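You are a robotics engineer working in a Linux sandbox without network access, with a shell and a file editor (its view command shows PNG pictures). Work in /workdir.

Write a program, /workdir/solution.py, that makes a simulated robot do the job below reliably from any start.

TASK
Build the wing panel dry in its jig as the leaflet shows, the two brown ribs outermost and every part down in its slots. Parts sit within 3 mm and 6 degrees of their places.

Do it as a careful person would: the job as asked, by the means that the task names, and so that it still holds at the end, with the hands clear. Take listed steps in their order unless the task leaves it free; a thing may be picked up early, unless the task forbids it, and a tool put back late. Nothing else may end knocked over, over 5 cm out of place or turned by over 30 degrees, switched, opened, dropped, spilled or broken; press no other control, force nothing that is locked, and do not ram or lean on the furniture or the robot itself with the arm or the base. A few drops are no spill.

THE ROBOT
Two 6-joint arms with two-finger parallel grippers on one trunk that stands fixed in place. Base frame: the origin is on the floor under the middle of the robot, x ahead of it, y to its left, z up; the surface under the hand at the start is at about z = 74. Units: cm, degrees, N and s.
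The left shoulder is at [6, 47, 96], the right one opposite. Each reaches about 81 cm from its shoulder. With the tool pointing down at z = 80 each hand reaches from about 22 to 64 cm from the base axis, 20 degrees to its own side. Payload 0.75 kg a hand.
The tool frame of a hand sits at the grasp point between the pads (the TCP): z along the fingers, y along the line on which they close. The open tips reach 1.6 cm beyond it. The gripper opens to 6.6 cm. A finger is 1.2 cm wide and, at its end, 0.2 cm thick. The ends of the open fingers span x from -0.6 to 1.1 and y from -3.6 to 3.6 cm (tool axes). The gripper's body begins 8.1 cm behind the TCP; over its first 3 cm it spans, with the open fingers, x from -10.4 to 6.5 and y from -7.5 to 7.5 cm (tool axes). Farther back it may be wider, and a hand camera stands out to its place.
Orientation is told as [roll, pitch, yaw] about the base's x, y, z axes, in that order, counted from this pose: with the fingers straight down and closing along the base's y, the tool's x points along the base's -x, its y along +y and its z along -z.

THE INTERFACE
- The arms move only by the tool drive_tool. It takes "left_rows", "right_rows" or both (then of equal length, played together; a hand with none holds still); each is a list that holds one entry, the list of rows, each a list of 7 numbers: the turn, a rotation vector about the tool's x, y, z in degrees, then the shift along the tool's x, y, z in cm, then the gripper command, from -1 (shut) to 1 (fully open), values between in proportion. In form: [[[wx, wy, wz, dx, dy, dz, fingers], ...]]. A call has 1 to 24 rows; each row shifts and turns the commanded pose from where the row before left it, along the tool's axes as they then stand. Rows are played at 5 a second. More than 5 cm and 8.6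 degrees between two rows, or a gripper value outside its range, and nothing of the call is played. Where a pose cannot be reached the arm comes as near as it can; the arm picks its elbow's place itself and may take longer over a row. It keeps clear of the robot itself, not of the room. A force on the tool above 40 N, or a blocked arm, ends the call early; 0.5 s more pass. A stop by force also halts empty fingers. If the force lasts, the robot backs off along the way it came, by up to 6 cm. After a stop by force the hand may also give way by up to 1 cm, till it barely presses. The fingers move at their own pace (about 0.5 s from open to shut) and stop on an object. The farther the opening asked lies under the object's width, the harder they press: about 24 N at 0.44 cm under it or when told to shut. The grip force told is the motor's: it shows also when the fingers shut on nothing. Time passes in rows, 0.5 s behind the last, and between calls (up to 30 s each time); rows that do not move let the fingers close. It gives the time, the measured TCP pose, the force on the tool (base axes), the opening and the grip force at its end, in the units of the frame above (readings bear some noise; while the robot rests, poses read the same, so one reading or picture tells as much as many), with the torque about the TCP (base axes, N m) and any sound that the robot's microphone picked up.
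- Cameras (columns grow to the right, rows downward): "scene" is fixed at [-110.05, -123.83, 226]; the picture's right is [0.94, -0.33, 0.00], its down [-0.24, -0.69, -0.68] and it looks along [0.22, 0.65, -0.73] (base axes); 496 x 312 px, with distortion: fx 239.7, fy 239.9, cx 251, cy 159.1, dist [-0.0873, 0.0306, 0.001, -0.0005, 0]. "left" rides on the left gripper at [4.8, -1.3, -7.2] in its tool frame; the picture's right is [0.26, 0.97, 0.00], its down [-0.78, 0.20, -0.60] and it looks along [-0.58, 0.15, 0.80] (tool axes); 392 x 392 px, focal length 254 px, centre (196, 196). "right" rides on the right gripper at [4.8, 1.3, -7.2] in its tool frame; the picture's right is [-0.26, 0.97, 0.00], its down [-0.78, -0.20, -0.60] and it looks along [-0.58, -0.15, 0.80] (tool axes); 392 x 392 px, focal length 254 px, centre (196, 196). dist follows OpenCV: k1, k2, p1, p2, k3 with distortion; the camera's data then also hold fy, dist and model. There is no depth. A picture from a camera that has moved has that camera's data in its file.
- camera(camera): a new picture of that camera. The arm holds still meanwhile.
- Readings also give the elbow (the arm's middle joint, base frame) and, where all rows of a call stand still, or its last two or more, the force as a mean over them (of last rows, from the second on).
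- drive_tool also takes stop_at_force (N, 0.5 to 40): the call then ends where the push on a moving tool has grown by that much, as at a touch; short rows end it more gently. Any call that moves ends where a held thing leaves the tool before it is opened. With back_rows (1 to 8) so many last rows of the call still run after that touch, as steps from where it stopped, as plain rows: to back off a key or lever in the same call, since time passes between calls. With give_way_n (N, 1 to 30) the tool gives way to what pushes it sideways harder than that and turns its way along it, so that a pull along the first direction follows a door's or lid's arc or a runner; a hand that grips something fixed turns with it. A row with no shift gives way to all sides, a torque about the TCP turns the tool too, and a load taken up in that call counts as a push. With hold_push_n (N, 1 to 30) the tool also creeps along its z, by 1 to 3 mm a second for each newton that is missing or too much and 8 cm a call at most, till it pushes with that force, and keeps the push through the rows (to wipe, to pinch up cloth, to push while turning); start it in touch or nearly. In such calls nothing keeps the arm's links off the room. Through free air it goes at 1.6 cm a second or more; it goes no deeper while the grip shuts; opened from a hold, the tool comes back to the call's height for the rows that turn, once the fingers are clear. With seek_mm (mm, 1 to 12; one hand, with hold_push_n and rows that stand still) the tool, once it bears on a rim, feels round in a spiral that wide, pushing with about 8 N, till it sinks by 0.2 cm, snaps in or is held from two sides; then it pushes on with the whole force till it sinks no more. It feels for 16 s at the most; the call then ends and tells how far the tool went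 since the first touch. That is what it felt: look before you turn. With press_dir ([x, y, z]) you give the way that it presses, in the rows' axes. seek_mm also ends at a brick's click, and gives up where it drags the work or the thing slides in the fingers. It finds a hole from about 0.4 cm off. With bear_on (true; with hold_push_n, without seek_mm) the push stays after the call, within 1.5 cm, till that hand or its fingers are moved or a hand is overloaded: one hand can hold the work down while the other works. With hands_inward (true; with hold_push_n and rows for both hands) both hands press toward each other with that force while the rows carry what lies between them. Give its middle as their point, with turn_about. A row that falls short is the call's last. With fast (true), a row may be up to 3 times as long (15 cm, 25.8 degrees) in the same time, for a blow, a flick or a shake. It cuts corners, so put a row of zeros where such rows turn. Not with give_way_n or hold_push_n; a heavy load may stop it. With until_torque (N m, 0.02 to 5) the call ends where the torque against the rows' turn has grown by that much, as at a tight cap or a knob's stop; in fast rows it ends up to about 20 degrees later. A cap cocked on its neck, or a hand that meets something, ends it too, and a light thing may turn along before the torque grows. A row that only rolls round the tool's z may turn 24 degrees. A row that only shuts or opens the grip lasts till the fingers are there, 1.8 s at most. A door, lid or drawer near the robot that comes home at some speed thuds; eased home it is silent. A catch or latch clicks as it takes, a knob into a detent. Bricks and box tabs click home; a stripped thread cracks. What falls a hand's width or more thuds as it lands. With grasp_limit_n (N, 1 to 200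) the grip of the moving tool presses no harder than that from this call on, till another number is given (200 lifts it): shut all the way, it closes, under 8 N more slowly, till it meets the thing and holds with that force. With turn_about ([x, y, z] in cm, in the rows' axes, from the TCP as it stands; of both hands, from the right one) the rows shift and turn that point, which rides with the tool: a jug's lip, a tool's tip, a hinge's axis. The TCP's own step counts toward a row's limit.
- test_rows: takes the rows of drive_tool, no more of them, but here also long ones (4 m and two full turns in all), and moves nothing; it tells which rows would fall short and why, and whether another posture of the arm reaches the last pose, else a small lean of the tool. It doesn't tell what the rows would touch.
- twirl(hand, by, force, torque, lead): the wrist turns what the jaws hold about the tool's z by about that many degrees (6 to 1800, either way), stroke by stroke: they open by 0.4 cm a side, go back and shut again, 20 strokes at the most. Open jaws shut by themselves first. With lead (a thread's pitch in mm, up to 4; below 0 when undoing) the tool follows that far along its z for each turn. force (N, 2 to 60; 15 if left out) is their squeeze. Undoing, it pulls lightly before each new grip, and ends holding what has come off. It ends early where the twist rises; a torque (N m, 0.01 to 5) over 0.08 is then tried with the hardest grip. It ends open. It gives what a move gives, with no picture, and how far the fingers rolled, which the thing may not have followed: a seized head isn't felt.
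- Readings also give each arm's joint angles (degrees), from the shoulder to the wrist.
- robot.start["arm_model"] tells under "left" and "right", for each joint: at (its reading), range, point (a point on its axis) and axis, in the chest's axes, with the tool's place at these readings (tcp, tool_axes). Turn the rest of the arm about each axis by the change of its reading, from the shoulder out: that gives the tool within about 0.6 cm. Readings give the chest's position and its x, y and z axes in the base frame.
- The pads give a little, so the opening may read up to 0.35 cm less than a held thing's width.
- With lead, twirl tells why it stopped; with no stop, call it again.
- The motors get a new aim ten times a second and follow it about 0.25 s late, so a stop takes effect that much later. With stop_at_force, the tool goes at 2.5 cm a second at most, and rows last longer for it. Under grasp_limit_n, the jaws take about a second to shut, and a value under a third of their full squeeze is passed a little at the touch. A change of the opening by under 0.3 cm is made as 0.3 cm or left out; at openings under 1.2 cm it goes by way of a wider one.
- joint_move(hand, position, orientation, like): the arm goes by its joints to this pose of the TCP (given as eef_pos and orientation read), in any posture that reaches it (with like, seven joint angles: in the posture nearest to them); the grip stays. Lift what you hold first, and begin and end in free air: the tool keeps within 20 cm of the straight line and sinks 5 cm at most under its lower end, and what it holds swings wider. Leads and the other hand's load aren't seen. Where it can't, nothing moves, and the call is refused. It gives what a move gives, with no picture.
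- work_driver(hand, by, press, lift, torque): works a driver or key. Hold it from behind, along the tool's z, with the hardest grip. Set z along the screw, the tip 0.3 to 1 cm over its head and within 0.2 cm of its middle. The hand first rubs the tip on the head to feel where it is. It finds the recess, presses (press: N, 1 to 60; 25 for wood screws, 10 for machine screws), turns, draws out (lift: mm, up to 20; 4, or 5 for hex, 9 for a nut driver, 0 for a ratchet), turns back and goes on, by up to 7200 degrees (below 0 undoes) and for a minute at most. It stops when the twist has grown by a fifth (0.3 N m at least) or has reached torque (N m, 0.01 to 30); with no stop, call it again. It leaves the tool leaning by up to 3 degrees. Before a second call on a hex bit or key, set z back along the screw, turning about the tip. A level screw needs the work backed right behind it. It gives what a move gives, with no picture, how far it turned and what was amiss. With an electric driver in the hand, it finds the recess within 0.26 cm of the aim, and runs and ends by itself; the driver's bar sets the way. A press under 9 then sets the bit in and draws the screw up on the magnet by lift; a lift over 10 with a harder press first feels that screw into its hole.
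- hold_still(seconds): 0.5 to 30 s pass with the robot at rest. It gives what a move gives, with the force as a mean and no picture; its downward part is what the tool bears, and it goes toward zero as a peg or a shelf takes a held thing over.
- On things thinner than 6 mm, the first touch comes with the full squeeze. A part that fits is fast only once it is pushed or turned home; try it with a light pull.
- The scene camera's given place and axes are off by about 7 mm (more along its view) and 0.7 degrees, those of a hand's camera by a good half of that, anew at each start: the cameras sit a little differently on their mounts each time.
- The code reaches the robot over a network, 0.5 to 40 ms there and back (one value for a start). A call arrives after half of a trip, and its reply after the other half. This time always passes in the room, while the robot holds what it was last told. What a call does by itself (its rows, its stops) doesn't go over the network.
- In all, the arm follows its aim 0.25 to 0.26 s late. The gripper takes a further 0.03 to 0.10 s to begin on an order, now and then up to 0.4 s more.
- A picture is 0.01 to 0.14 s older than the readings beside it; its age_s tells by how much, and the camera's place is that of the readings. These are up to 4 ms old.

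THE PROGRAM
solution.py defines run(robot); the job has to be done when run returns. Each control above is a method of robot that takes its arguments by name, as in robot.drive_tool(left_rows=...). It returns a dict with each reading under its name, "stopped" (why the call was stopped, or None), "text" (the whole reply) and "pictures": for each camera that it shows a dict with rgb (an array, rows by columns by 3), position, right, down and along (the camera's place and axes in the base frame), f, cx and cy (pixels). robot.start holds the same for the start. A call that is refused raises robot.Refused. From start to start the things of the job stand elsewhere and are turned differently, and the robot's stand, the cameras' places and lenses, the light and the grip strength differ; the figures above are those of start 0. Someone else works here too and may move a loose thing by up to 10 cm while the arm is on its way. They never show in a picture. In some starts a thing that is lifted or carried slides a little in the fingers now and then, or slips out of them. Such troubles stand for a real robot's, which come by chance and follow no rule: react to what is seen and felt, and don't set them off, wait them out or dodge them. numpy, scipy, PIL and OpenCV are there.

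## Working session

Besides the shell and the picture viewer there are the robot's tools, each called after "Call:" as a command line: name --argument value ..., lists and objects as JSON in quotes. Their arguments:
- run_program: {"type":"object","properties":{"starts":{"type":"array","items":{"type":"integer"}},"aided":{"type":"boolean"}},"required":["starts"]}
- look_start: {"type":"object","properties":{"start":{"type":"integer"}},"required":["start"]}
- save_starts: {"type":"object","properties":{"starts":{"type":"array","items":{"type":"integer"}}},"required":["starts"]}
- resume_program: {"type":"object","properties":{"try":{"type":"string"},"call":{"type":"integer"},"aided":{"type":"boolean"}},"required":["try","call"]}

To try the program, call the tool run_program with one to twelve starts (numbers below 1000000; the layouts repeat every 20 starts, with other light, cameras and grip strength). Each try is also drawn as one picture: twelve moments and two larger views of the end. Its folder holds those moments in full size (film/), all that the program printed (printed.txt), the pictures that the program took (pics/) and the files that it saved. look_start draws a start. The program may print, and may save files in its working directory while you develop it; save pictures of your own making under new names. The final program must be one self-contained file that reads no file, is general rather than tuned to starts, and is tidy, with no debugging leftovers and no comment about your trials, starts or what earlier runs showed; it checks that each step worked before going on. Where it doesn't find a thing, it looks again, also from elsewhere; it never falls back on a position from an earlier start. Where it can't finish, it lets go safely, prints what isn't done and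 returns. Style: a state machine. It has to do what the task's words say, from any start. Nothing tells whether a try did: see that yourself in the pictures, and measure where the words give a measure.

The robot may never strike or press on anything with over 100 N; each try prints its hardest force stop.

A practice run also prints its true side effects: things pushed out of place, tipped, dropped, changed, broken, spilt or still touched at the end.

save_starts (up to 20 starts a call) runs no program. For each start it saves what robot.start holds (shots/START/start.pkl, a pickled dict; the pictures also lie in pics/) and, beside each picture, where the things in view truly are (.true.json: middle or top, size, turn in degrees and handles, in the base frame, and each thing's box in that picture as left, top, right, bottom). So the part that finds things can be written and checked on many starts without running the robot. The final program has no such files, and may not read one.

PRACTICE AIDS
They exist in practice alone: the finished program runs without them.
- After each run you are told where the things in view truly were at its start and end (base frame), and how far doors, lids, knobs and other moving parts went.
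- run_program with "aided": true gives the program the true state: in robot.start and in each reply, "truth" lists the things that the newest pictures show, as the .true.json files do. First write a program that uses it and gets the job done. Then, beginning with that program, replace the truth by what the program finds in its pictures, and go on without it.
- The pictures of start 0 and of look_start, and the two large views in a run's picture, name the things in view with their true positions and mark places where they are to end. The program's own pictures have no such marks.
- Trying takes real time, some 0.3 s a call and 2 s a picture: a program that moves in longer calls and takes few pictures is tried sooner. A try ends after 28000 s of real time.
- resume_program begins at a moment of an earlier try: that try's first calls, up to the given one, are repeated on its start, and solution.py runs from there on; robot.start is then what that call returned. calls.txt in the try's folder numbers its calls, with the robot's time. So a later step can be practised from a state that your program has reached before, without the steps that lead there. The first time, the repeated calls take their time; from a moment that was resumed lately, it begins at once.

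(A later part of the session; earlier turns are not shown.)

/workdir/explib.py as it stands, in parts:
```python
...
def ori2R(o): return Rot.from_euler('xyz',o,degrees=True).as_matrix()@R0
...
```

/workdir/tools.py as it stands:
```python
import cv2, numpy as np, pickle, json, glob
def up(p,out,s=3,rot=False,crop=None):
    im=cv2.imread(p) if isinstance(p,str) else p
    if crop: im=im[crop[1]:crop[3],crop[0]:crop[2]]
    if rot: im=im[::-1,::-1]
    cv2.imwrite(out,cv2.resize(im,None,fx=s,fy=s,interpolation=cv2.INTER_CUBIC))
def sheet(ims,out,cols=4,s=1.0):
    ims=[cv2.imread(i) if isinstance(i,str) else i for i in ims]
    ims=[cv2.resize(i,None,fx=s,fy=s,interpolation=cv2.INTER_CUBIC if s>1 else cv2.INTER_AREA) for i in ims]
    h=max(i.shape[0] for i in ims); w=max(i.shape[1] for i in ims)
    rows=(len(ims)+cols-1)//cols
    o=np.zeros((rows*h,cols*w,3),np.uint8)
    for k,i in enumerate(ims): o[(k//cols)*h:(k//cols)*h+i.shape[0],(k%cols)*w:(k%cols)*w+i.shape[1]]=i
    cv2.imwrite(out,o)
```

View /workdir/tmp/a.png

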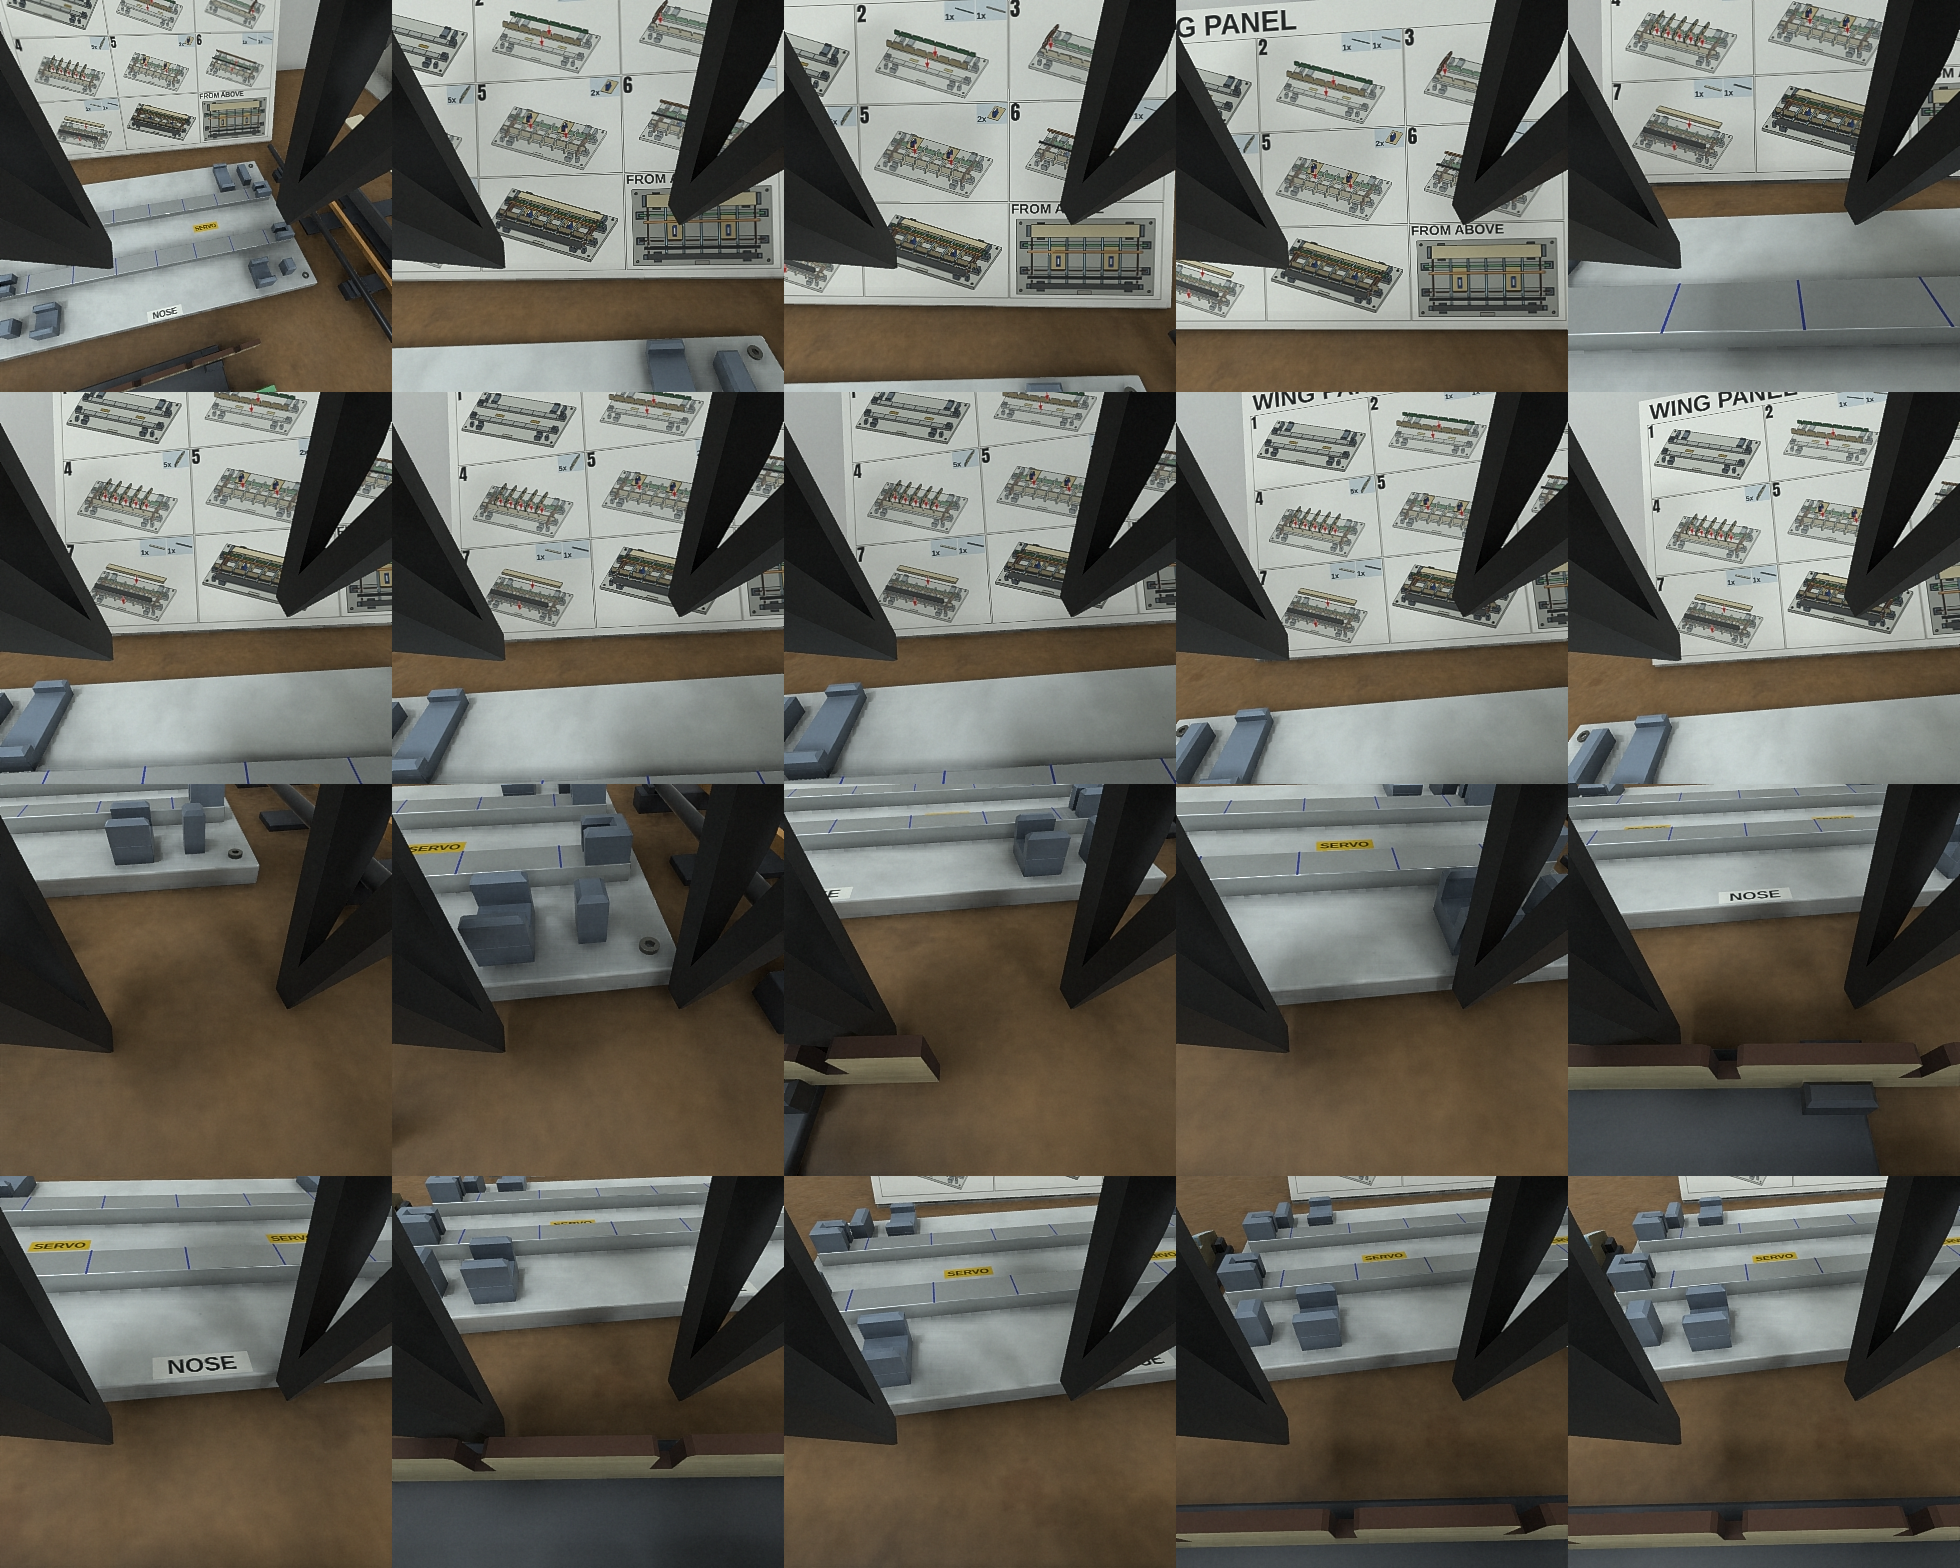

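View /workdir/tmp/b.png

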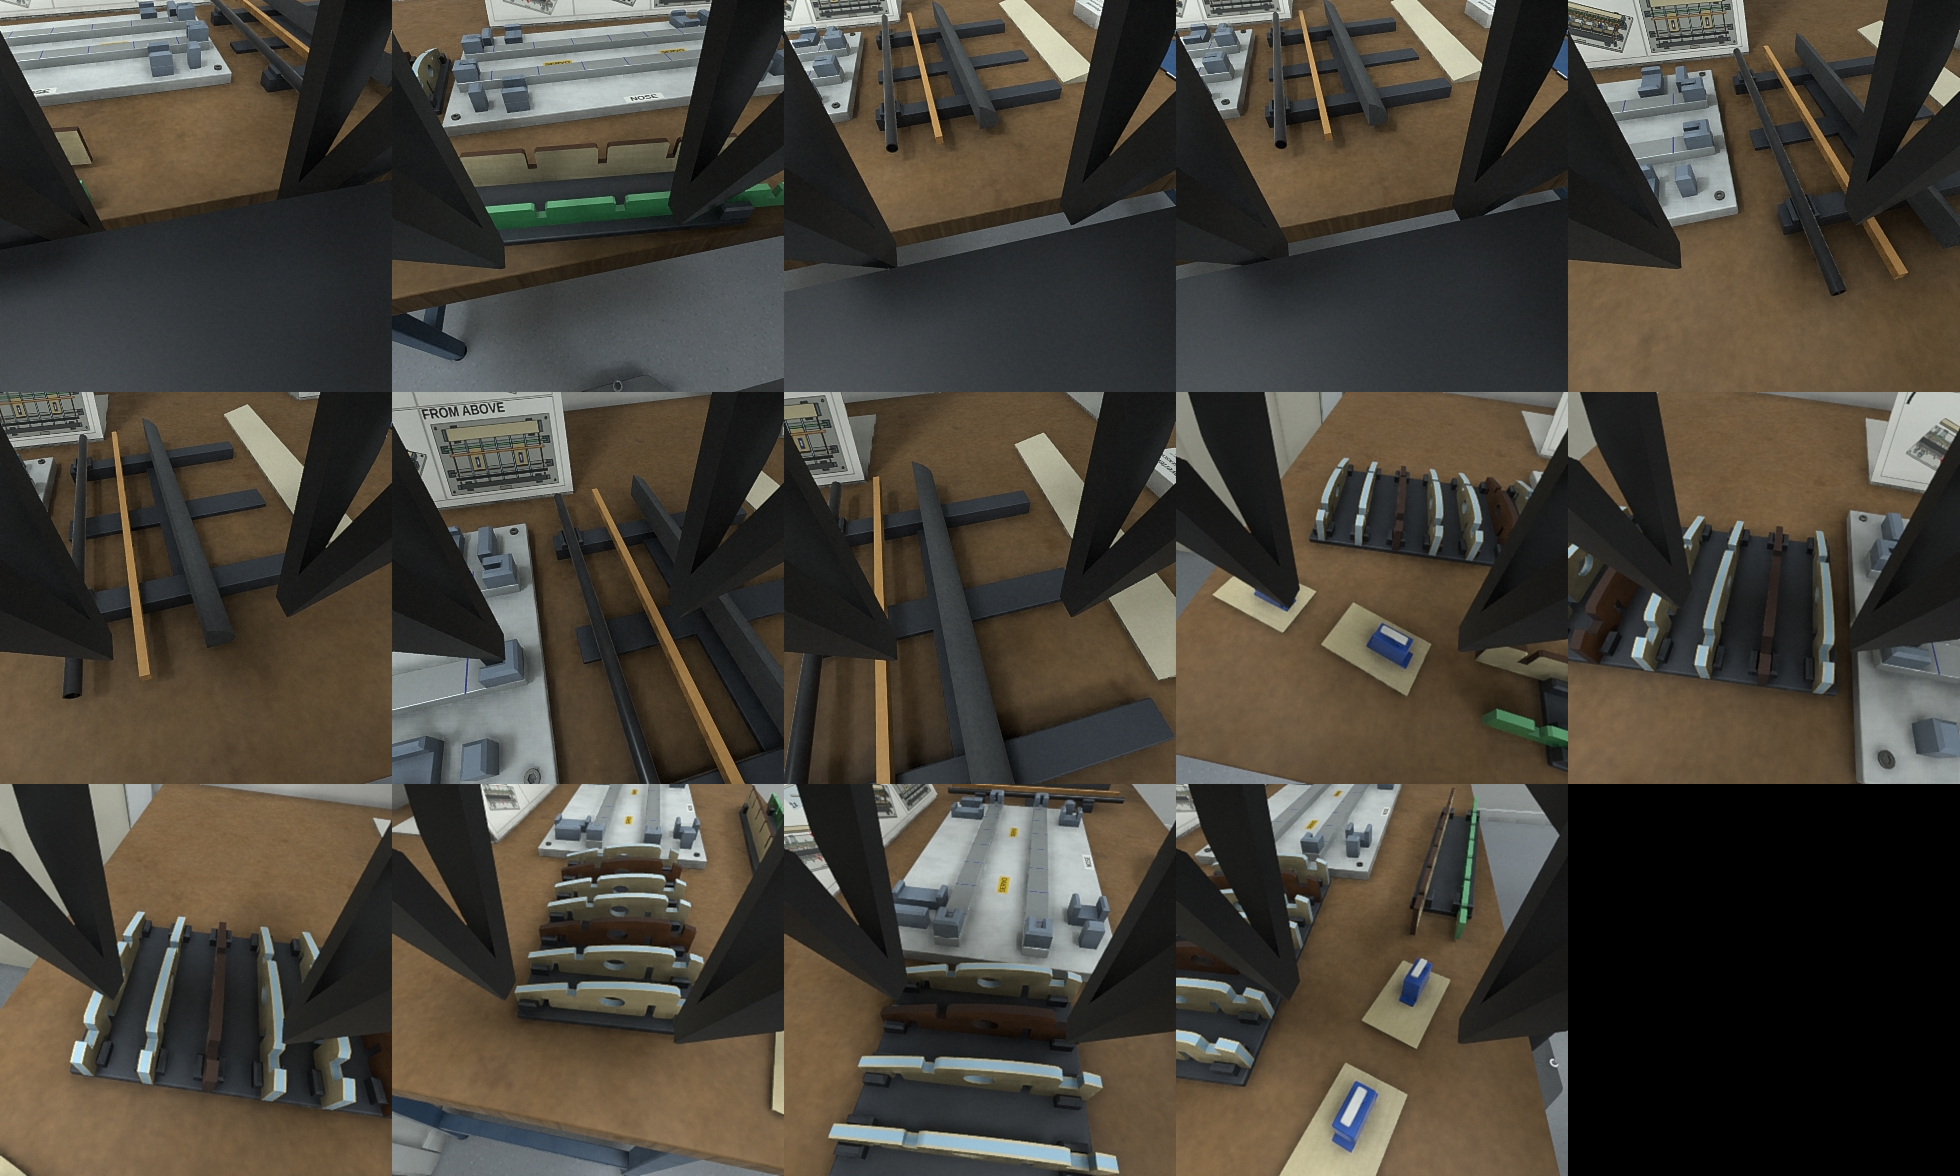

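```bash
cd /workdir; python3 -c "
from tools import *
L=pickle.load(open('runs/004_start2/log.pkl','rb'))
ims=[l['pic']['rgb'][::-1,::-1,::-1].copy() for l in L]
sheet([ims[2][190:310,90:390],ims[3][200:320,90:390]],'tmp/a.png',1,5)
for i in (1,2,3,4): print(L[i]['truth'])
" | cut -c1-600
```

```text
[{'name': 'main spar', 'centre': [34.7, 4.9, 76.0], 'size': [35.0, 0.5, 2.9], 'yaw': -87.0, 'tilt': 0, 'foot_top_z': [74.6, 77.5]}, {'name': 'rear spar', 'centre': [30.7, 4.7, 75.5], 'size': [35.0, 0.5, 1.8], 'yaw': -87.0, 'tilt': 0, 'foot_top_z': [74.6, 76.4]}, {'name': 'end rib', 'centre': [50.0, 32.7, 76.1], 'size': [0.6, 13.3, 3.0], 'yaw': -87.0, 'tilt': 0, 'foot_top_z': [74.6, 77.6]}, {'name': 'foam core rib', 'centre': [49.6, 39.7, 76.1], 'size': [0.6, 13.3, 3.0], 'yaw': -87.0, 'tilt': 0, 'foot_top_z': [74.6, 77.6]}, {'name': 'foam core rib', 'centre': [49.8, 36.2, 76.1], 'size': [0.6, 1
[{'name': 'main spar', 'centre': [34.7, 4.9, 76.0], 'size': [35.0, 0.5, 2.9], 'yaw': -87.0, 'tilt': 0, 'foot_top_z': [74.6, 77.5]}, {'name': 'rear spar', 'centre': [30.7, 4.7, 75.5], 'size': [35.0, 0.5, 1.8], 'yaw': -87.0, 'tilt': 0, 'foot_top_z': [74.6, 76.4]}, {'name': 'end rib', 'centre': [50.0, 32.7, 76.1], 'size': [0.6, 13.3, 3.0], 'yaw': -87.0, 'tilt': 0, 'foot_top_z': [74.6, 77.6]}, {'name': 'foam core rib', 'centre': [49.6, 39.7, 76.1], 'size': [0.6, 13.3, 3.0], 'yaw': -87.0, 'tilt': 0, 'foot_top_z': [74.6, 77.6]}, {'name': 'foam core rib', 'centre': [49.8, 36.2, 76.1], 'size': [0.6, 1
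[{'name': 'main spar', 'centre': [34.7, 4.9, 76.0], 'size': [35.0, 0.5, 2.9], 'yaw': -87.0, 'tilt': 0, 'foot_top_z': [74.6, 77.5]}, {'name': 'rear spar', 'centre': [30.7, 4.7, 75.5], 'size': [35.0, 0.5, 1.8], 'yaw': -87.0, 'tilt': 0, 'foot_top_z': [74.6, 76.4]}, {'name': 'end rib', 'centre': [50.0, 32.7, 76.1], 'size': [0.6, 13.3, 3.0], 'yaw': -87.0, 'tilt': 0, 'foot_top_z': [74.6, 77.6]}, {'name': 'foam core rib', 'centre': [49.6, 39.7, 76.1], 'size': [0.6, 13.3, 3.0], 'yaw': -87.0, 'tilt': 0, 'foot_top_z': [74.6, 77.6]}, {'name': 'foam core rib', 'centre': [49.8, 36.2, 76.1], 'size': [0.6, 1
[{'name': 'main spar', 'centre': [34.7, 4.9, 76.0], 'size': [35.0, 0.5, 2.9], 'yaw': -87.0, 'tilt': 0, 'foot_top_z': [74.6, 77.5]}, {'name': 'rear spar', 'centre': [30.7, 4.7, 75.5], 'size': [35.0, 0.5, 1.8], 'yaw': -87.0, 'tilt': 0, 'foot_top_z': [74.6, 76.4]}, {'name': 'end rib', 'centre': [50.0, 32.7, 76.1], 'size': [0.6, 13.3, 3.0], 'yaw': -87.0, 'tilt': 0, 'foot_top_z': [74.6, 77.6]}, {'name': 'foam core rib', 'centre': [49.6, 39.7, 76.1], 'size': [0.6, 13.3, 3.0], 'yaw': -87.0, 'tilt': 0, 'foot_top_z': [74.6, 77.6]}, {'name': 'foam core rib', 'centre': [49.8, 36.2, 76.1], 'size': [0.6, 1
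```

View /workdir/tmp/a.png

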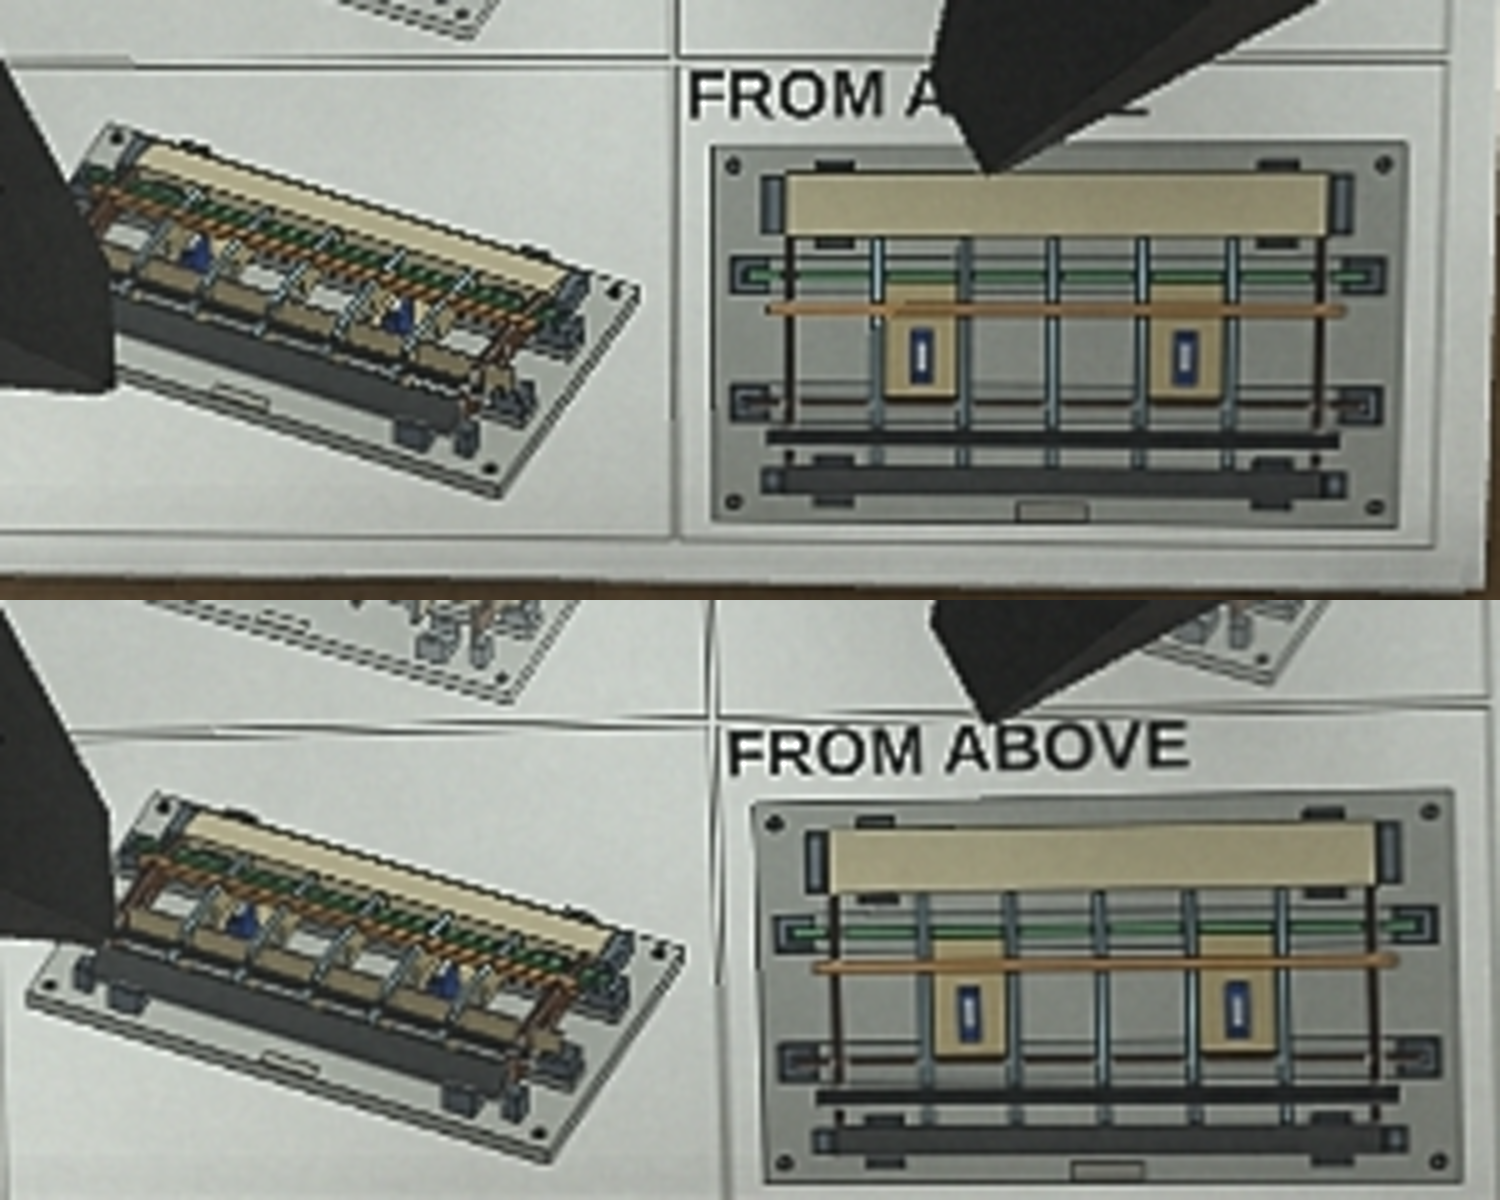

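```bash
cd /workdir; grep -n "right 7\.\|STOP" runs/004_start2/printed.txt | head -3 | cut -c1-200; python3 -c "
import pickle,numpy as np
L=pickle.load(open('runs/004_start2/log.pkl','rb'))
for i in (2,5): print(L[i]['read']['text'][-700:]); print(L[i]['read']['stopped'])
from explib import *
for i in range(20):
    s=pickle.load(open(f'shots/{i}/start.pkl','rb'))
    o=''
    for h in('left','right'):
        p=s['pictures'][h]; R=ori2R(s[h+'_orientation'])
        o+=str(((R.T@(p['position']-s[h+'_eef_pos'])).round(2),(R.T@p['along']).round(3),p['f'],p['cx'],p['cy'],p.get('dist'),p['rgb'].shape[:2])).replace('array','')
    print(i,o)
"
```

```text
4:right 7.1 cmd [ 63.57 -11.87  95.38] [  0. -25.  12.] meas [61.94, -11.74, 92.37] [0.0, -23.5, 12.1] F [-3.6, -2.5, 1.4] w 6.61 [34.9, 62.7, 0.0, 15.2, -9.1, 80.4, 22.6]
5:right 7.8 cmd [ 66.57 -11.87 101.38] [  0. -25.  12.] meas [62.17, -11.6, 92.44] [0.2, -24.1, 12.1] F [1.6, 2.0, -1.8] w 6.61 [34.9, 63.9, 0.0, 12.9, -9.0, 80.8, 22.4]
13:STOP stopped in row 5 (right hand): the force on the tool passed its limit at 46 N (the readings are from after the stop); the commanded pose is now the measured one
.61
left_finger_force: 0.0
left_joint angles: [4.8, -21.7, 0.0, 119.7, 0.4, 82.0, 5.0]
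left_elbow: [0.5, 47.51, 126.1]
right_eef_pos: [61.94, -11.74, 92.37]
right_orientation: [0.0, -23.5, 12.1]
right_wrist_force: [-3.6, -2.5, 1.4]
right_torque: [-0.04, 0.01, -0.06]
right_width: 6.61
right_finger_force: 0.1
right_joint angles: [34.9, 62.7, 0.0, 15.2, -9.1, 80.4, 22.6]
right_elbow: [30.1, -30.21, 104.4]
right hand out of reach, approached as far as the arm can: row 3 (row 3: the arm is stretched; short by 2.6 cm and 0.0 degrees)
right joints allow a turn about the tool's z of: [150.0, -190.0]
chest position: [-0.01, -0.02, 95.99]
chest axes: [[1.0, 0.0, 0.0], [0.0, 1.0, 0.0], [0.0, 0.0, 1.0]]
None

left_joint angles: [4.8, -21.7, 0.0, 119.7, 0.4, 82.0, 5.0]
left_elbow: [0.4, 47.51, 126.09]
right_eef_pos: [56.55, -1.05, 87.66]
right_orientation: [3.2, -28.5, 10.7]
right_wrist_force: [-24.0, -24.3, 9.9]
right_torque: [0.06, -0.05, -0.04]
right_width: 6.61
right_finger_force: 0.1
right_joint angles: [46.1, 66.3, 0.0, 18.7, -14.2, 69.9, 36.5]
right_elbow: [26.71, -25.52, 102.61]
right hand out of reach, approached as far as the arm can: row 1 (row 1: joint 2 at its end (1 is at the shoulder); short by 1.0 cm and 0.0 degrees)
right joints allow a turn about the tool's z of: [130.0, -210.0]
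chest position: [-0.01, -0.02, 95.99]
chest axes: [[1.0, 0.0, 0.0], [0.0, 1.0, 0.0], [0.0, 0.0, 1.0]]
None
0 (([ 4.95, -1.28, -7.33]), ([-0.577,  0.154,  0.802]), 254.4, 196.0, 196.0, None, (392, 392))(([ 4.87,  1.42, -7.28]), ([-0.578, -0.152,  0.802]), 254.4, 196.0, 196.0, None, (392, 392))
1 (([ 4.96, -1.22, -7.33]), ([-0.578,  0.152,  0.802]), 254.4, 196.0, 196.0, None, (392, 392))(([ 4.85,  1.47, -7.31]), ([-0.577, -0.152,  0.802]), 254.4, 196.0, 196.0, None, (392, 392))
2 (([ 4.9 , -1.19, -7.33]), ([-0.577,  0.154,  0.802]), 254.4, 196.0, 196.0, None, (392, 392))(([ 4.78,  1.44, -7.32]), ([-0.577, -0.152,  0.802]), 254.4, 196.0, 196.0, None, (392, 392))
3 (([ 4.71, -1.22, -7.34]), ([-0.576,  0.153,  0.803]), 254.4, 196.0, 196.0, None, (392, 392))(([ 4.71,  1.18, -7.28]), ([-0.576, -0.153,  0.803]), 254.4, 196.0, 196.0, None, (392, 392))
4 (([ 4.95, -1.31, -7.3 ]), ([-0.576,  0.153,  0.803]), 254.4, 196.0, 196.0, None, (392, 392))(([ 4.93,  1.4 , -7.3 ]), ([-0.577, -0.154,  0.802]), 254.4, 196.0, 196.0, None, (392, 392))
5 (([ 4.89, -1.29, -7.31]), ([-0.577,  0.153,  0.802]), 254.4, 196.0, 196.0, None, (392, 392))(([ 4.89,  1.36, -7.3 ]), ([-0.578, -0.153,  0.802]), 254.4, 196.0, 196.0, None, (392, 392))
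6 (([ 4.92, -1.31, -7.31]), ([-0.576,  0.152,  0.803]), 254.4, 196.0, 196.0, None, (392, 392))(([ 4.91,  1.4 , -7.3 ]), ([-0.575, -0.154,  0.803]), 254.4, 196.0, 196.0, None, (392, 392))
7 (([ 4.94, -1.29, -7.31]), ([-0.576,  0.154,  0.803]), 254.4, 196.0, 196.0, None, (392, 392))(([ 4.87,  1.46, -7.3 ]), ([-0.576, -0.153,  0.803]), 254.4, 196.0, 196.0, None, (392, 392))
8 (([ 4.72, -1.29, -7.32]), ([-0.576,  0.154,  0.803]), 254.4, 196.0, 196.0, None, (392, 392))(([ 4.75,  1.15, -7.3 ]), ([-0.576, -0.152,  0.804]), 254.4, 196.0, 196.0, None, (392, 392))
9 (([ 4.76, -1.17, -7.34]), ([-0.577,  0.152,  0.802]), 254.4, 196.0, 196.0, None, (392, 392))(([ 4.68,  1.25, -7.31]), ([-0.577, -0.153,  0.802]), 254.4, 196.0, 196.0, None, (392, 392))
10 (([ 4.77, -1.16, -7.34]), ([-0.578,  0.15 ,  0.802]), 254.4, 196.0, 196.0, None, (392, 392))(([ 4.67,  1.23, -7.33]), ([-0.577, -0.154,  0.802]), 254.4, 196.0, 196.0, None, (392, 392))
11 (([ 4.82, -1.39, -7.32]), ([-0.579,  0.154,  0.801]), 254.4, 196.0, 196.0, None, (392, 392))(([ 4.95,  1.18, -7.28]), ([-0.58 , -0.152,  0.801]), 254.4, 196.0, 196.0, None, (392, 392))
12 (([ 4.77, -1.15, -7.34]), ([-0.577,  0.154,  0.802]), 254.4, 196.0, 196.0, None, (392, 392))(([ 4.66,  1.28, -7.3 ]), ([-0.577, -0.152,  0.802]), 254.4, 196.0, 196.0, None, (392, 392))
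13 (([ 4.74, -1.3 , -7.33]), ([-0.577,  0.154,  0.803]), 254.4, 196.0, 196.0, None, (392, 392))(([ 4.82,  1.11, -7.29]), ([-0.578, -0.152,  0.802]), 254.4, 196.0, 196.0, None, (392, 392))
14 (([ 4.75, -1.2 , -7.3 ]), ([-0.579,  0.151,  0.801]), 254.4, 196.0, 196.0, None, (392, 392))(([ 4.73,  1.19, -7.27]), ([-0.579, -0.153,  0.801]), 254.4, 196.0, 196.0, None, (392, 392))
15 (([ 4.73, -1.25, -7.32]), ([-0.577,  0.153,  0.802]), 254.4, 196.0, 196.0, None, (392, 392))(([ 4.74,  1.2 , -7.3 ]), ([-0.577, -0.153,  0.802]), 254.4, 196.0, 196.0, None, (392, 392))
16 (([ 4.82, -1.2 , -7.32]), ([-0.577,  0.155,  0.802]), 254.4, 196.0, 196.0, None, (392, 392))(([ 4.72,  1.32, -7.3 ]), ([-0.577, -0.152,  0.802]), 254.4, 196.0, 196.0, None, (392, 392))
17 (([ 4.95, -1.29, -7.31]), ([-0.579,  0.154,  0.801]), 254.4, 196.0, 196.0, None, (392, 392))(([ 4.92,  1.38, -7.27]), ([-0.578, -0.151,  0.802]), 254.4, 196.0, 196.0, None, (392, 392))
18 (([ 4.85, -1.18, -7.32]), ([-0.576,  0.155,  0.802]), 254.4, 196.0, 196.0, None, (392, 392))(([ 4.73,  1.35, -7.31]), ([-0.577, -0.15 ,  0.803]), 254.4, 196.0, 196.0, None, (392, 392))
19 (([ 4.87, -1.39, -7.33]), ([-0.576,  0.153,  0.803]), 254.4, 196.0, 196.0, None, (392, 392))(([ 4.95,  1.27, -7.27]), ([-0.575, -0.154,  0.803]), 254.4, 196.0, 196.0, None, (392, 392))
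```

```bash
cd /workdir; cat > kin.py <<'E'
import numpy as np
from scipy.spatial.transform import Rotation as Rot
def rx(a): c,s=np.cos(a),np.sin(a); return np.array([[1,0,0],[0,c,-s],[0,s,c]])
def ry(a): c,s=np.cos(a),np.sin(a); return np.array([[c,0,s],[0,1,0],[-s,0,c]])
def rz(a): c,s=np.cos(a),np.sin(a); return np.array([[c,-s,0],[s,c,0],[0,0,1]])
UP=np.hypot(6,30); OFF=np.arctan2(6,30); FORE=30.0; HAND=19.97
def fk(h,q):
    sg=1 if h=='right' else -1
    a=np.radians(q)
    R=rz(sg*a[0]); p=np.array([6,-47*sg,96.])
    p=p+R@ry(a[1]+OFF)@[0,0,UP]
    R=R@ry(a[1]+a[2]); p=p+R@[0,0,FORE]
    R=R@rz(sg*a[3])@ry(a[4])@rz(sg*a[5])
    return p+R@[0,0,HAND],R
E
python3 -c "
import pickle,numpy as np
from explib import *
from kin import *
np.set_printoptions(suppress=True,precision=2,linewidth=200)
L=pickle.load(open('runs/004_start2/log.pkl','rb'))
for l in L:
    h=l['hand'];r=l['read'];p=l['pic']
    R=ori2R(r[h+'_orientation']); q=np.delete(r[h+'_joint angles'],2)
    P,Q=fk(h,q)
    C=np.array([p['right'],p['down'],p['along']]).T
    print(h,q,'fk-read',P-r[h+'_eef_pos'],Rot.from_matrix(R.T@Q).as_rotvec(degrees=True),'cam',R.T@(p['position']-r[h+'_eef_pos']),Rot.from_matrix(R.T@C).as_rotvec(degrees=True))
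"
```

```text
right [52.8 37.5 45.1 -0.1 97.5 52.8] fk-read [ 0.02  0.02 -0.06] [ 0.04 -0.02 -0.09] cam [ 4.78  1.4  -7.28] [-25.71 -33.41 100.75]
right [ 36.5  49.3  49.3 -11.2  59.5  28.6] fk-read [-0.02  0.02 -0.07] [ 0.04  0.13 -0.05] cam [ 4.71  1.44 -7.25] [-25.71 -33.41 100.83]
right [34.9 62.7 15.2 -9.1 80.4 22.6] fk-read [ 0.03 -0.01  0.03] [ 0.09 -0.01 -0.02] cam [ 4.7   1.42 -7.26] [-25.66 -33.44 100.84]
right [34.9 63.9 12.9 -9.  80.8 22.4] fk-read [ 0.01  0.03 -0.01] [-0.04 -0.02 -0.03] cam [ 4.73  1.43 -7.26] [-25.72 -33.38 100.87]
right [ 46.4  67.6  29.  -14.9  63.6  38.2] fk-read [-0.04  0.03 -0.06] [-0.02  0.14 -0.11] cam [ 4.73  1.43 -7.25] [-25.69 -33.35 100.82]
right [ 46.1  66.3  18.7 -14.2  69.9  36.5] fk-read [ 0.05 -0.01  0.01] [-0.04 -0.05  0.  ] cam [ 4.68  1.42 -7.32] [-25.82 -33.42 100.81]
right [ 45.9  67.1  20.5 -14.   68.5  36.1] fk-read [-0.02  0.02 -0.08] [-0.04  0.05 -0.09] cam [ 4.73  1.39 -7.26] [-25.75 -33.4  100.79]
right [ 46.6  67.4  20.9 -14.7  67.5  37.7] fk-read [ 0.02 -0.02 -0.02] [ 0.03 -0.   -0.04] cam [ 4.75  1.42 -7.23] [-25.75 -33.38 100.78]
right [ 46.7  66.4  18.5 -14.5  69.3  37.4] fk-read [-0.04  0.06 -0.01] [-0.11  0.07 -0.  ] cam [ 4.72  1.4  -7.25] [-25.72 -33.35 100.86]
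right [ 46.6  66.2  17.5 -14.   70.1  36.6] fk-read [-0.02  0.04  0.  ] [ 0.03  0.08 -0.09] cam [ 4.7   1.43 -7.26] [-25.67 -33.4  100.8 ]
right [ 48.2  28.  115.1   0.6  33.5  42.2] fk-read [ 0.01  0.01 -0.  ] [0.05 0.02 0.04] cam [ 4.77  1.44 -7.29] [-25.71 -33.44 100.86]
right [ 39.9  34.5 101.    2.1  43.   33.5] fk-read [ 0.04 -0.01 -0.07] [ 0.05  0.08 -0.07] cam [ 4.73  1.43 -7.28] [-25.65 -33.4  100.81]
right [53.5 35.2 99.1 -0.2 42.3 48.8] fk-read [-0.    0.02 -0.03] [0.04 0.05 0.01] cam [ 4.79  1.45 -7.29] [-25.69 -33.41 100.8 ]
right [47.  42.2 84.7  1.4 52.1 41.1] fk-read [ 0.04  0.02 -0.01] [ 0.   -0.01 -0.05] cam [ 4.73  1.44 -7.29] [-25.7  -33.4  100.85]
right [58.7 45.6 77.  -0.6 54.1 53.9] fk-read [-0.01  0.1  -0.03] [-0.07 -0.05 -0.09] cam [ 4.77  1.44 -7.27] [-25.76 -33.41 100.82]
right [52.9 53.9 60.5  1.  65.  47. ] fk-read [ 0.04 -0.02 -0.03] [0.04 0.06 0.02] cam [ 4.74  1.44 -7.33] [-25.69 -33.39 100.86]
right [62.2 62.2 43.  -0.7 71.8 57. ] fk-read [-0.02  0.03 -0.  ] [-0.05  0.1  -0.06] cam [ 4.74  1.42 -7.31] [-25.71 -33.32 100.83]
right [58.6 69.  25.5 -0.6 80.9 53.9] fk-read [ 0.02  0.04 -0.05] [-0.07  0.01 -0.08] cam [ 4.74  1.45 -7.33] [-25.77 -33.29 100.88]
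right [61.5 69.3 25.5 -0.6 80.1 55.9] fk-read [-0.    0.05 -0.02] [-0.1   0.05 -0.06] cam [ 4.73  1.41 -7.29] [-25.71 -33.33 100.86]
right [61.4 69.2 25.7 -0.6 80.3 55.9] fk-read [-0.02  0.01 -0.07] [ 0.05  0.12 -0.07] cam [ 4.73  1.43 -7.28] [-25.63 -33.4  100.83]
right [ 67.8  15.6 123.1  -2.2  37.6  69.4] fk-read [ 0.02 -0.02 -0.07] [ 0.16  0.05 -0.03] cam [ 4.78  1.44 -7.28] [-25.71 -33.4  100.8 ]
right [73.  48.3 60.  -1.8 68.5 72.8] fk-read [-0.05  0.03 -0.06] [-0.05  0.03 -0.15] cam [ 4.78  1.45 -7.28] [-25.74 -33.34 100.85]
right [ 47.6 -12.  153.5   1.   33.9  47.8] fk-read [0.   0.07 0.02] [-0.03 -0.02 -0.11] cam [ 4.79  1.47 -7.26] [-25.77 -33.38 100.76]
right [ 47.7 -12.  154.    0.9  33.8  47.8] fk-read [ 0.01  0.02 -0.01] [ 0.01  0.1  -0.09] cam [ 4.76  1.44 -7.26] [-25.71 -33.33 100.84]
right [ 40.1  12.6 118.9   1.6  44.5  39.8] fk-read [0.05 0.07 0.01] [-0.08  0.01 -0.03] cam [ 4.74  1.44 -7.28] [-25.71 -33.35 100.81]
right [ 23.8   3.  135.2   3.8  38.7  21.7] fk-read [0.01 0.   0.01] [ 0.02  0.02 -0.04] cam [ 4.79  1.44 -7.29] [-25.72 -33.39 100.82]
right [27.4 25.2 96.8  2.7 54.7 26.8] fk-read [ 0.01 -0.02 -0.04] [0.08 0.11 0.06] cam [ 4.77  1.46 -7.3 ] [-25.67 -33.38 100.87]
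right [ 13.3  18.2 112.1   4.2  47.5  11.4] fk-read [0.07 0.02 0.01] [ 0.04 -0.04 -0.08] cam [ 4.77  1.42 -7.28] [-25.68 -33.38 100.8 ]
left [ 28.4   3.1 132.5   0.2  43.7  18.3] fk-read [ 0.01  0.01 -0.  ] [-0.05  0.08  0.05] cam [ 4.89 -1.18 -7.32] [-31.22 -23.99  72.43]
left [32.1 30.6 89.8  0.  59.9 22.3] fk-read [ 0.06 -0.01  0.01] [-0.01 -0.02  0.1 ] cam [ 4.91 -1.22 -7.34] [-31.21 -23.99  72.49]
left [ 18.6  23.6 103.1   0.1  54.2   8.9] fk-read [ 0.06 -0.05 -0.01] [0.04 0.   0.04] cam [ 4.93 -1.22 -7.33] [-31.19 -24.    72.44]
left [  3.1  27.4  95.4   0.6  57.7 -96.8] fk-read [ 0.04 -0.02 -0.04] [0.04 0.04 0.07] cam [ 4.92 -1.36 -7.33] [-31.16 -23.95  72.51]
left [ 26.2  36.3  79.7   0.4  64.3 -73.8] fk-read [ 0.08  0.02 -0.01] [-0.01  0.04 -0.08] cam [ 4.93 -1.37 -7.37] [-31.12 -23.94  72.4 ]
left [ 15.8   8.  128.    0.5  44.5 -84.3] fk-read [ 0.07  0.01 -0.02] [0.03 0.1  0.04] cam [ 4.92 -1.38 -7.33] [-31.1  -23.94  72.46]
```

```bash
cd /workdir; cat >> kin.py <<'E'
LO=np.array([-175,-104,14,-175,-105,-175.]); HI=np.array([175,70,178,175,126,175.])
def ik(h,p,R,flip=False):
    sg=1 if h=='right' else -1
    d=p-HAND*R[:,2]-[6,-47*sg,96.]
    r=np.hypot(d[0],d[1]); D=np.hypot(r,d[2])
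    c=(D*D-UP*UP-FORE*FORE)/(2*UP*FORE)
    if abs(c)>1: return None
    e=np.arccos(c); az=np.arctan2(d[1],d[0])
    u=np.arctan2(r,d[2])-np.arctan2(FORE*np.sin(e),UP+FORE*c)
    M=(rz(az)@ry(u+e)).T@R
    b=np.arccos(np.clip(M[2,2],-1,1)); s=-1 if flip else 1
    a4=np.arctan2(s*M[1,2],s*M[0,2]); a6=np.arctan2(s*M[2,1],-s*M[2,0])
    return np.degrees([sg*az,u-OFF,e+OFF,sg*a4,s*b,sg*a6])
def margin(q): return -99 if q is None else min((q-LO).min(),(HI-q).min())
E
python3 -c "
import pickle,numpy as np,cv2
from explib import *
from kin import *
np.set_printoptions(suppress=True,precision=2,linewidth=200)
for h in('left','right'):
    q=np.array([30,20,80,15,60,-40.]); print(ik(h,*fk(h,q)))
# rough jig place from the yellow labels / bright plate
def back(p,uv,z):
    d=p['right']*(uv[0]-196)/p['f']+p['down']*(uv[1]-196)/p['f']+p['along']; return p['position']+d*(z-p['position'][2])/d[2]
for i in range(20):
    s=pickle.load(open(f'shots/{i}/start.pkl','rb')); p=s['pictures']['right']
    a=p['rgb'].astype(float); m=((a[...,0]-a[...,2])>0.5*a[...,0])&(a[...,1]>0.68*a[...,0])&(a[...,0]>70)
    n,l,st,c=cv2.connectedComponentsWithStats(cv2.dilate(m.astype(np.uint8),np.ones((3,3))))
    T=json.load(open(f'shots/{i}/pics/000_right.true.json'))['things']
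    print(i,[back(p,c[k],75.2)[:2] for k in range(1,n) if st[k,4]>40 and st[k,2]>1.3*st[k,3] and st[k,2]<40])
"
```

```text
[ 30.  20.  80.  15.  60. -40.]
[ 30.  20.  80.  15.  60. -40.]
0 [array([40.99, -6.39]), array([54.15,  8.35]), array([53.94, -5.56]), array([ 81.4 , -31.82]), array([ 85.53, -29.95]), array([ 87.3 , -35.67])]
1 [array([ 36.46, -16.17]), array([ 38.19, -19.13]), array([ 33.16, -42.06]), array([ 38.06, -22.94]), array([ 39.47, -32.93]), array([ 51.89, -13.56]), array([ 51.67, -27.96])]
2 [array([ 50.44, -10.15])]
3 [array([56.46, -6.25]), array([ 56.41, -21.36]), array([69.63, -7.23]), array([ 70.22, -15.43]), array([ 70.06, -22.13]), array([ 72.96, -27.51]), array([ 90.81, -52.58])]
4 [array([48.58,  3.44]), array([ 47.89, -11.36]), array([ 63.54, -59.64])]
5 [array([54.01,  5.01]), array([ 54.34, -10.18]), array([ 60.22, -26.64]), array([ 67.76, -25.35]), array([ 82.53, -16.94]), array([ 93.16, -34.24]), array([ 94.45, -45.51])]
6 [array([ 49.59, -11.83]), array([ 50.22, -26.65])]
7 [array([ 36.93, -12.45]), array([50.72,  4.7 ]), array([ 43.83, -39.3 ]), array([ 48.09, -24.16]), array([ 51.17, -10.23]), array([63.04,  8.18]), array([ 72.46, -64.27])]
8 [array([57.54, -1.43]), array([ 57.21, -16.81]), array([ 71.74, -11.2 ]), array([ 71.84, -35.03]), array([ 75.3 , -28.46]), array([ 73.65, -36.79]), array([ 88.44, -33.91])]
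9 [array([34.74,  8.38]), array([33.26, -3.33]), array([34.09, -8.32]), array([36.63, -5.93]), array([37.92, -3.57]), array([37.94, -5.91]), array([ 49.18, -11.88])]
10 [array([32.17,  7.12]), array([32.09,  5.55]), array([31.97,  0.98]), array([ 29.45, -11.76]), array([31.8 , -5.03]), array([50.33, -5.62])]
11 [array([ 41.16, -16.38]), array([52.86, -6.41]), array([ 54.08, -22.02])]
12 [array([54.63,  5.93]), array([55.18, -8.04])]
13 [array([ 51.47, -25.57])]
14 [array([27.09, -1.47]), array([35.38,  8.67]), array([52.66, -1.6 ]), array([ 42.86, -46.87]), array([ 52.32, -16.93]), array([ 71.71, -69.6 ])]
15 [array([51.34,  3.5 ]), array([ 51.73, -11.59]), array([64.87,  9.65]), array([64.78, -6.89]), array([ 69.02, -15.47]), array([ 69.63, -25.4 ]), array([ 77.02, -30.88])]
16 [array([51.  ,  6.09]), array([51.68, -9.03])]
17 [array([56.61, -0.24]), array([ 57.76, -15.57])]
18 [array([37.59,  8.5 ]), array([50.04,  2.7 ]), array([ 50.37, -11.95])]
19 [array([32.64,  7.01]), array([56.76,  1.2 ]), array([ 57.07, -14.39]), array([86.95, -9.21]), array([116.89, -16.65])]
```

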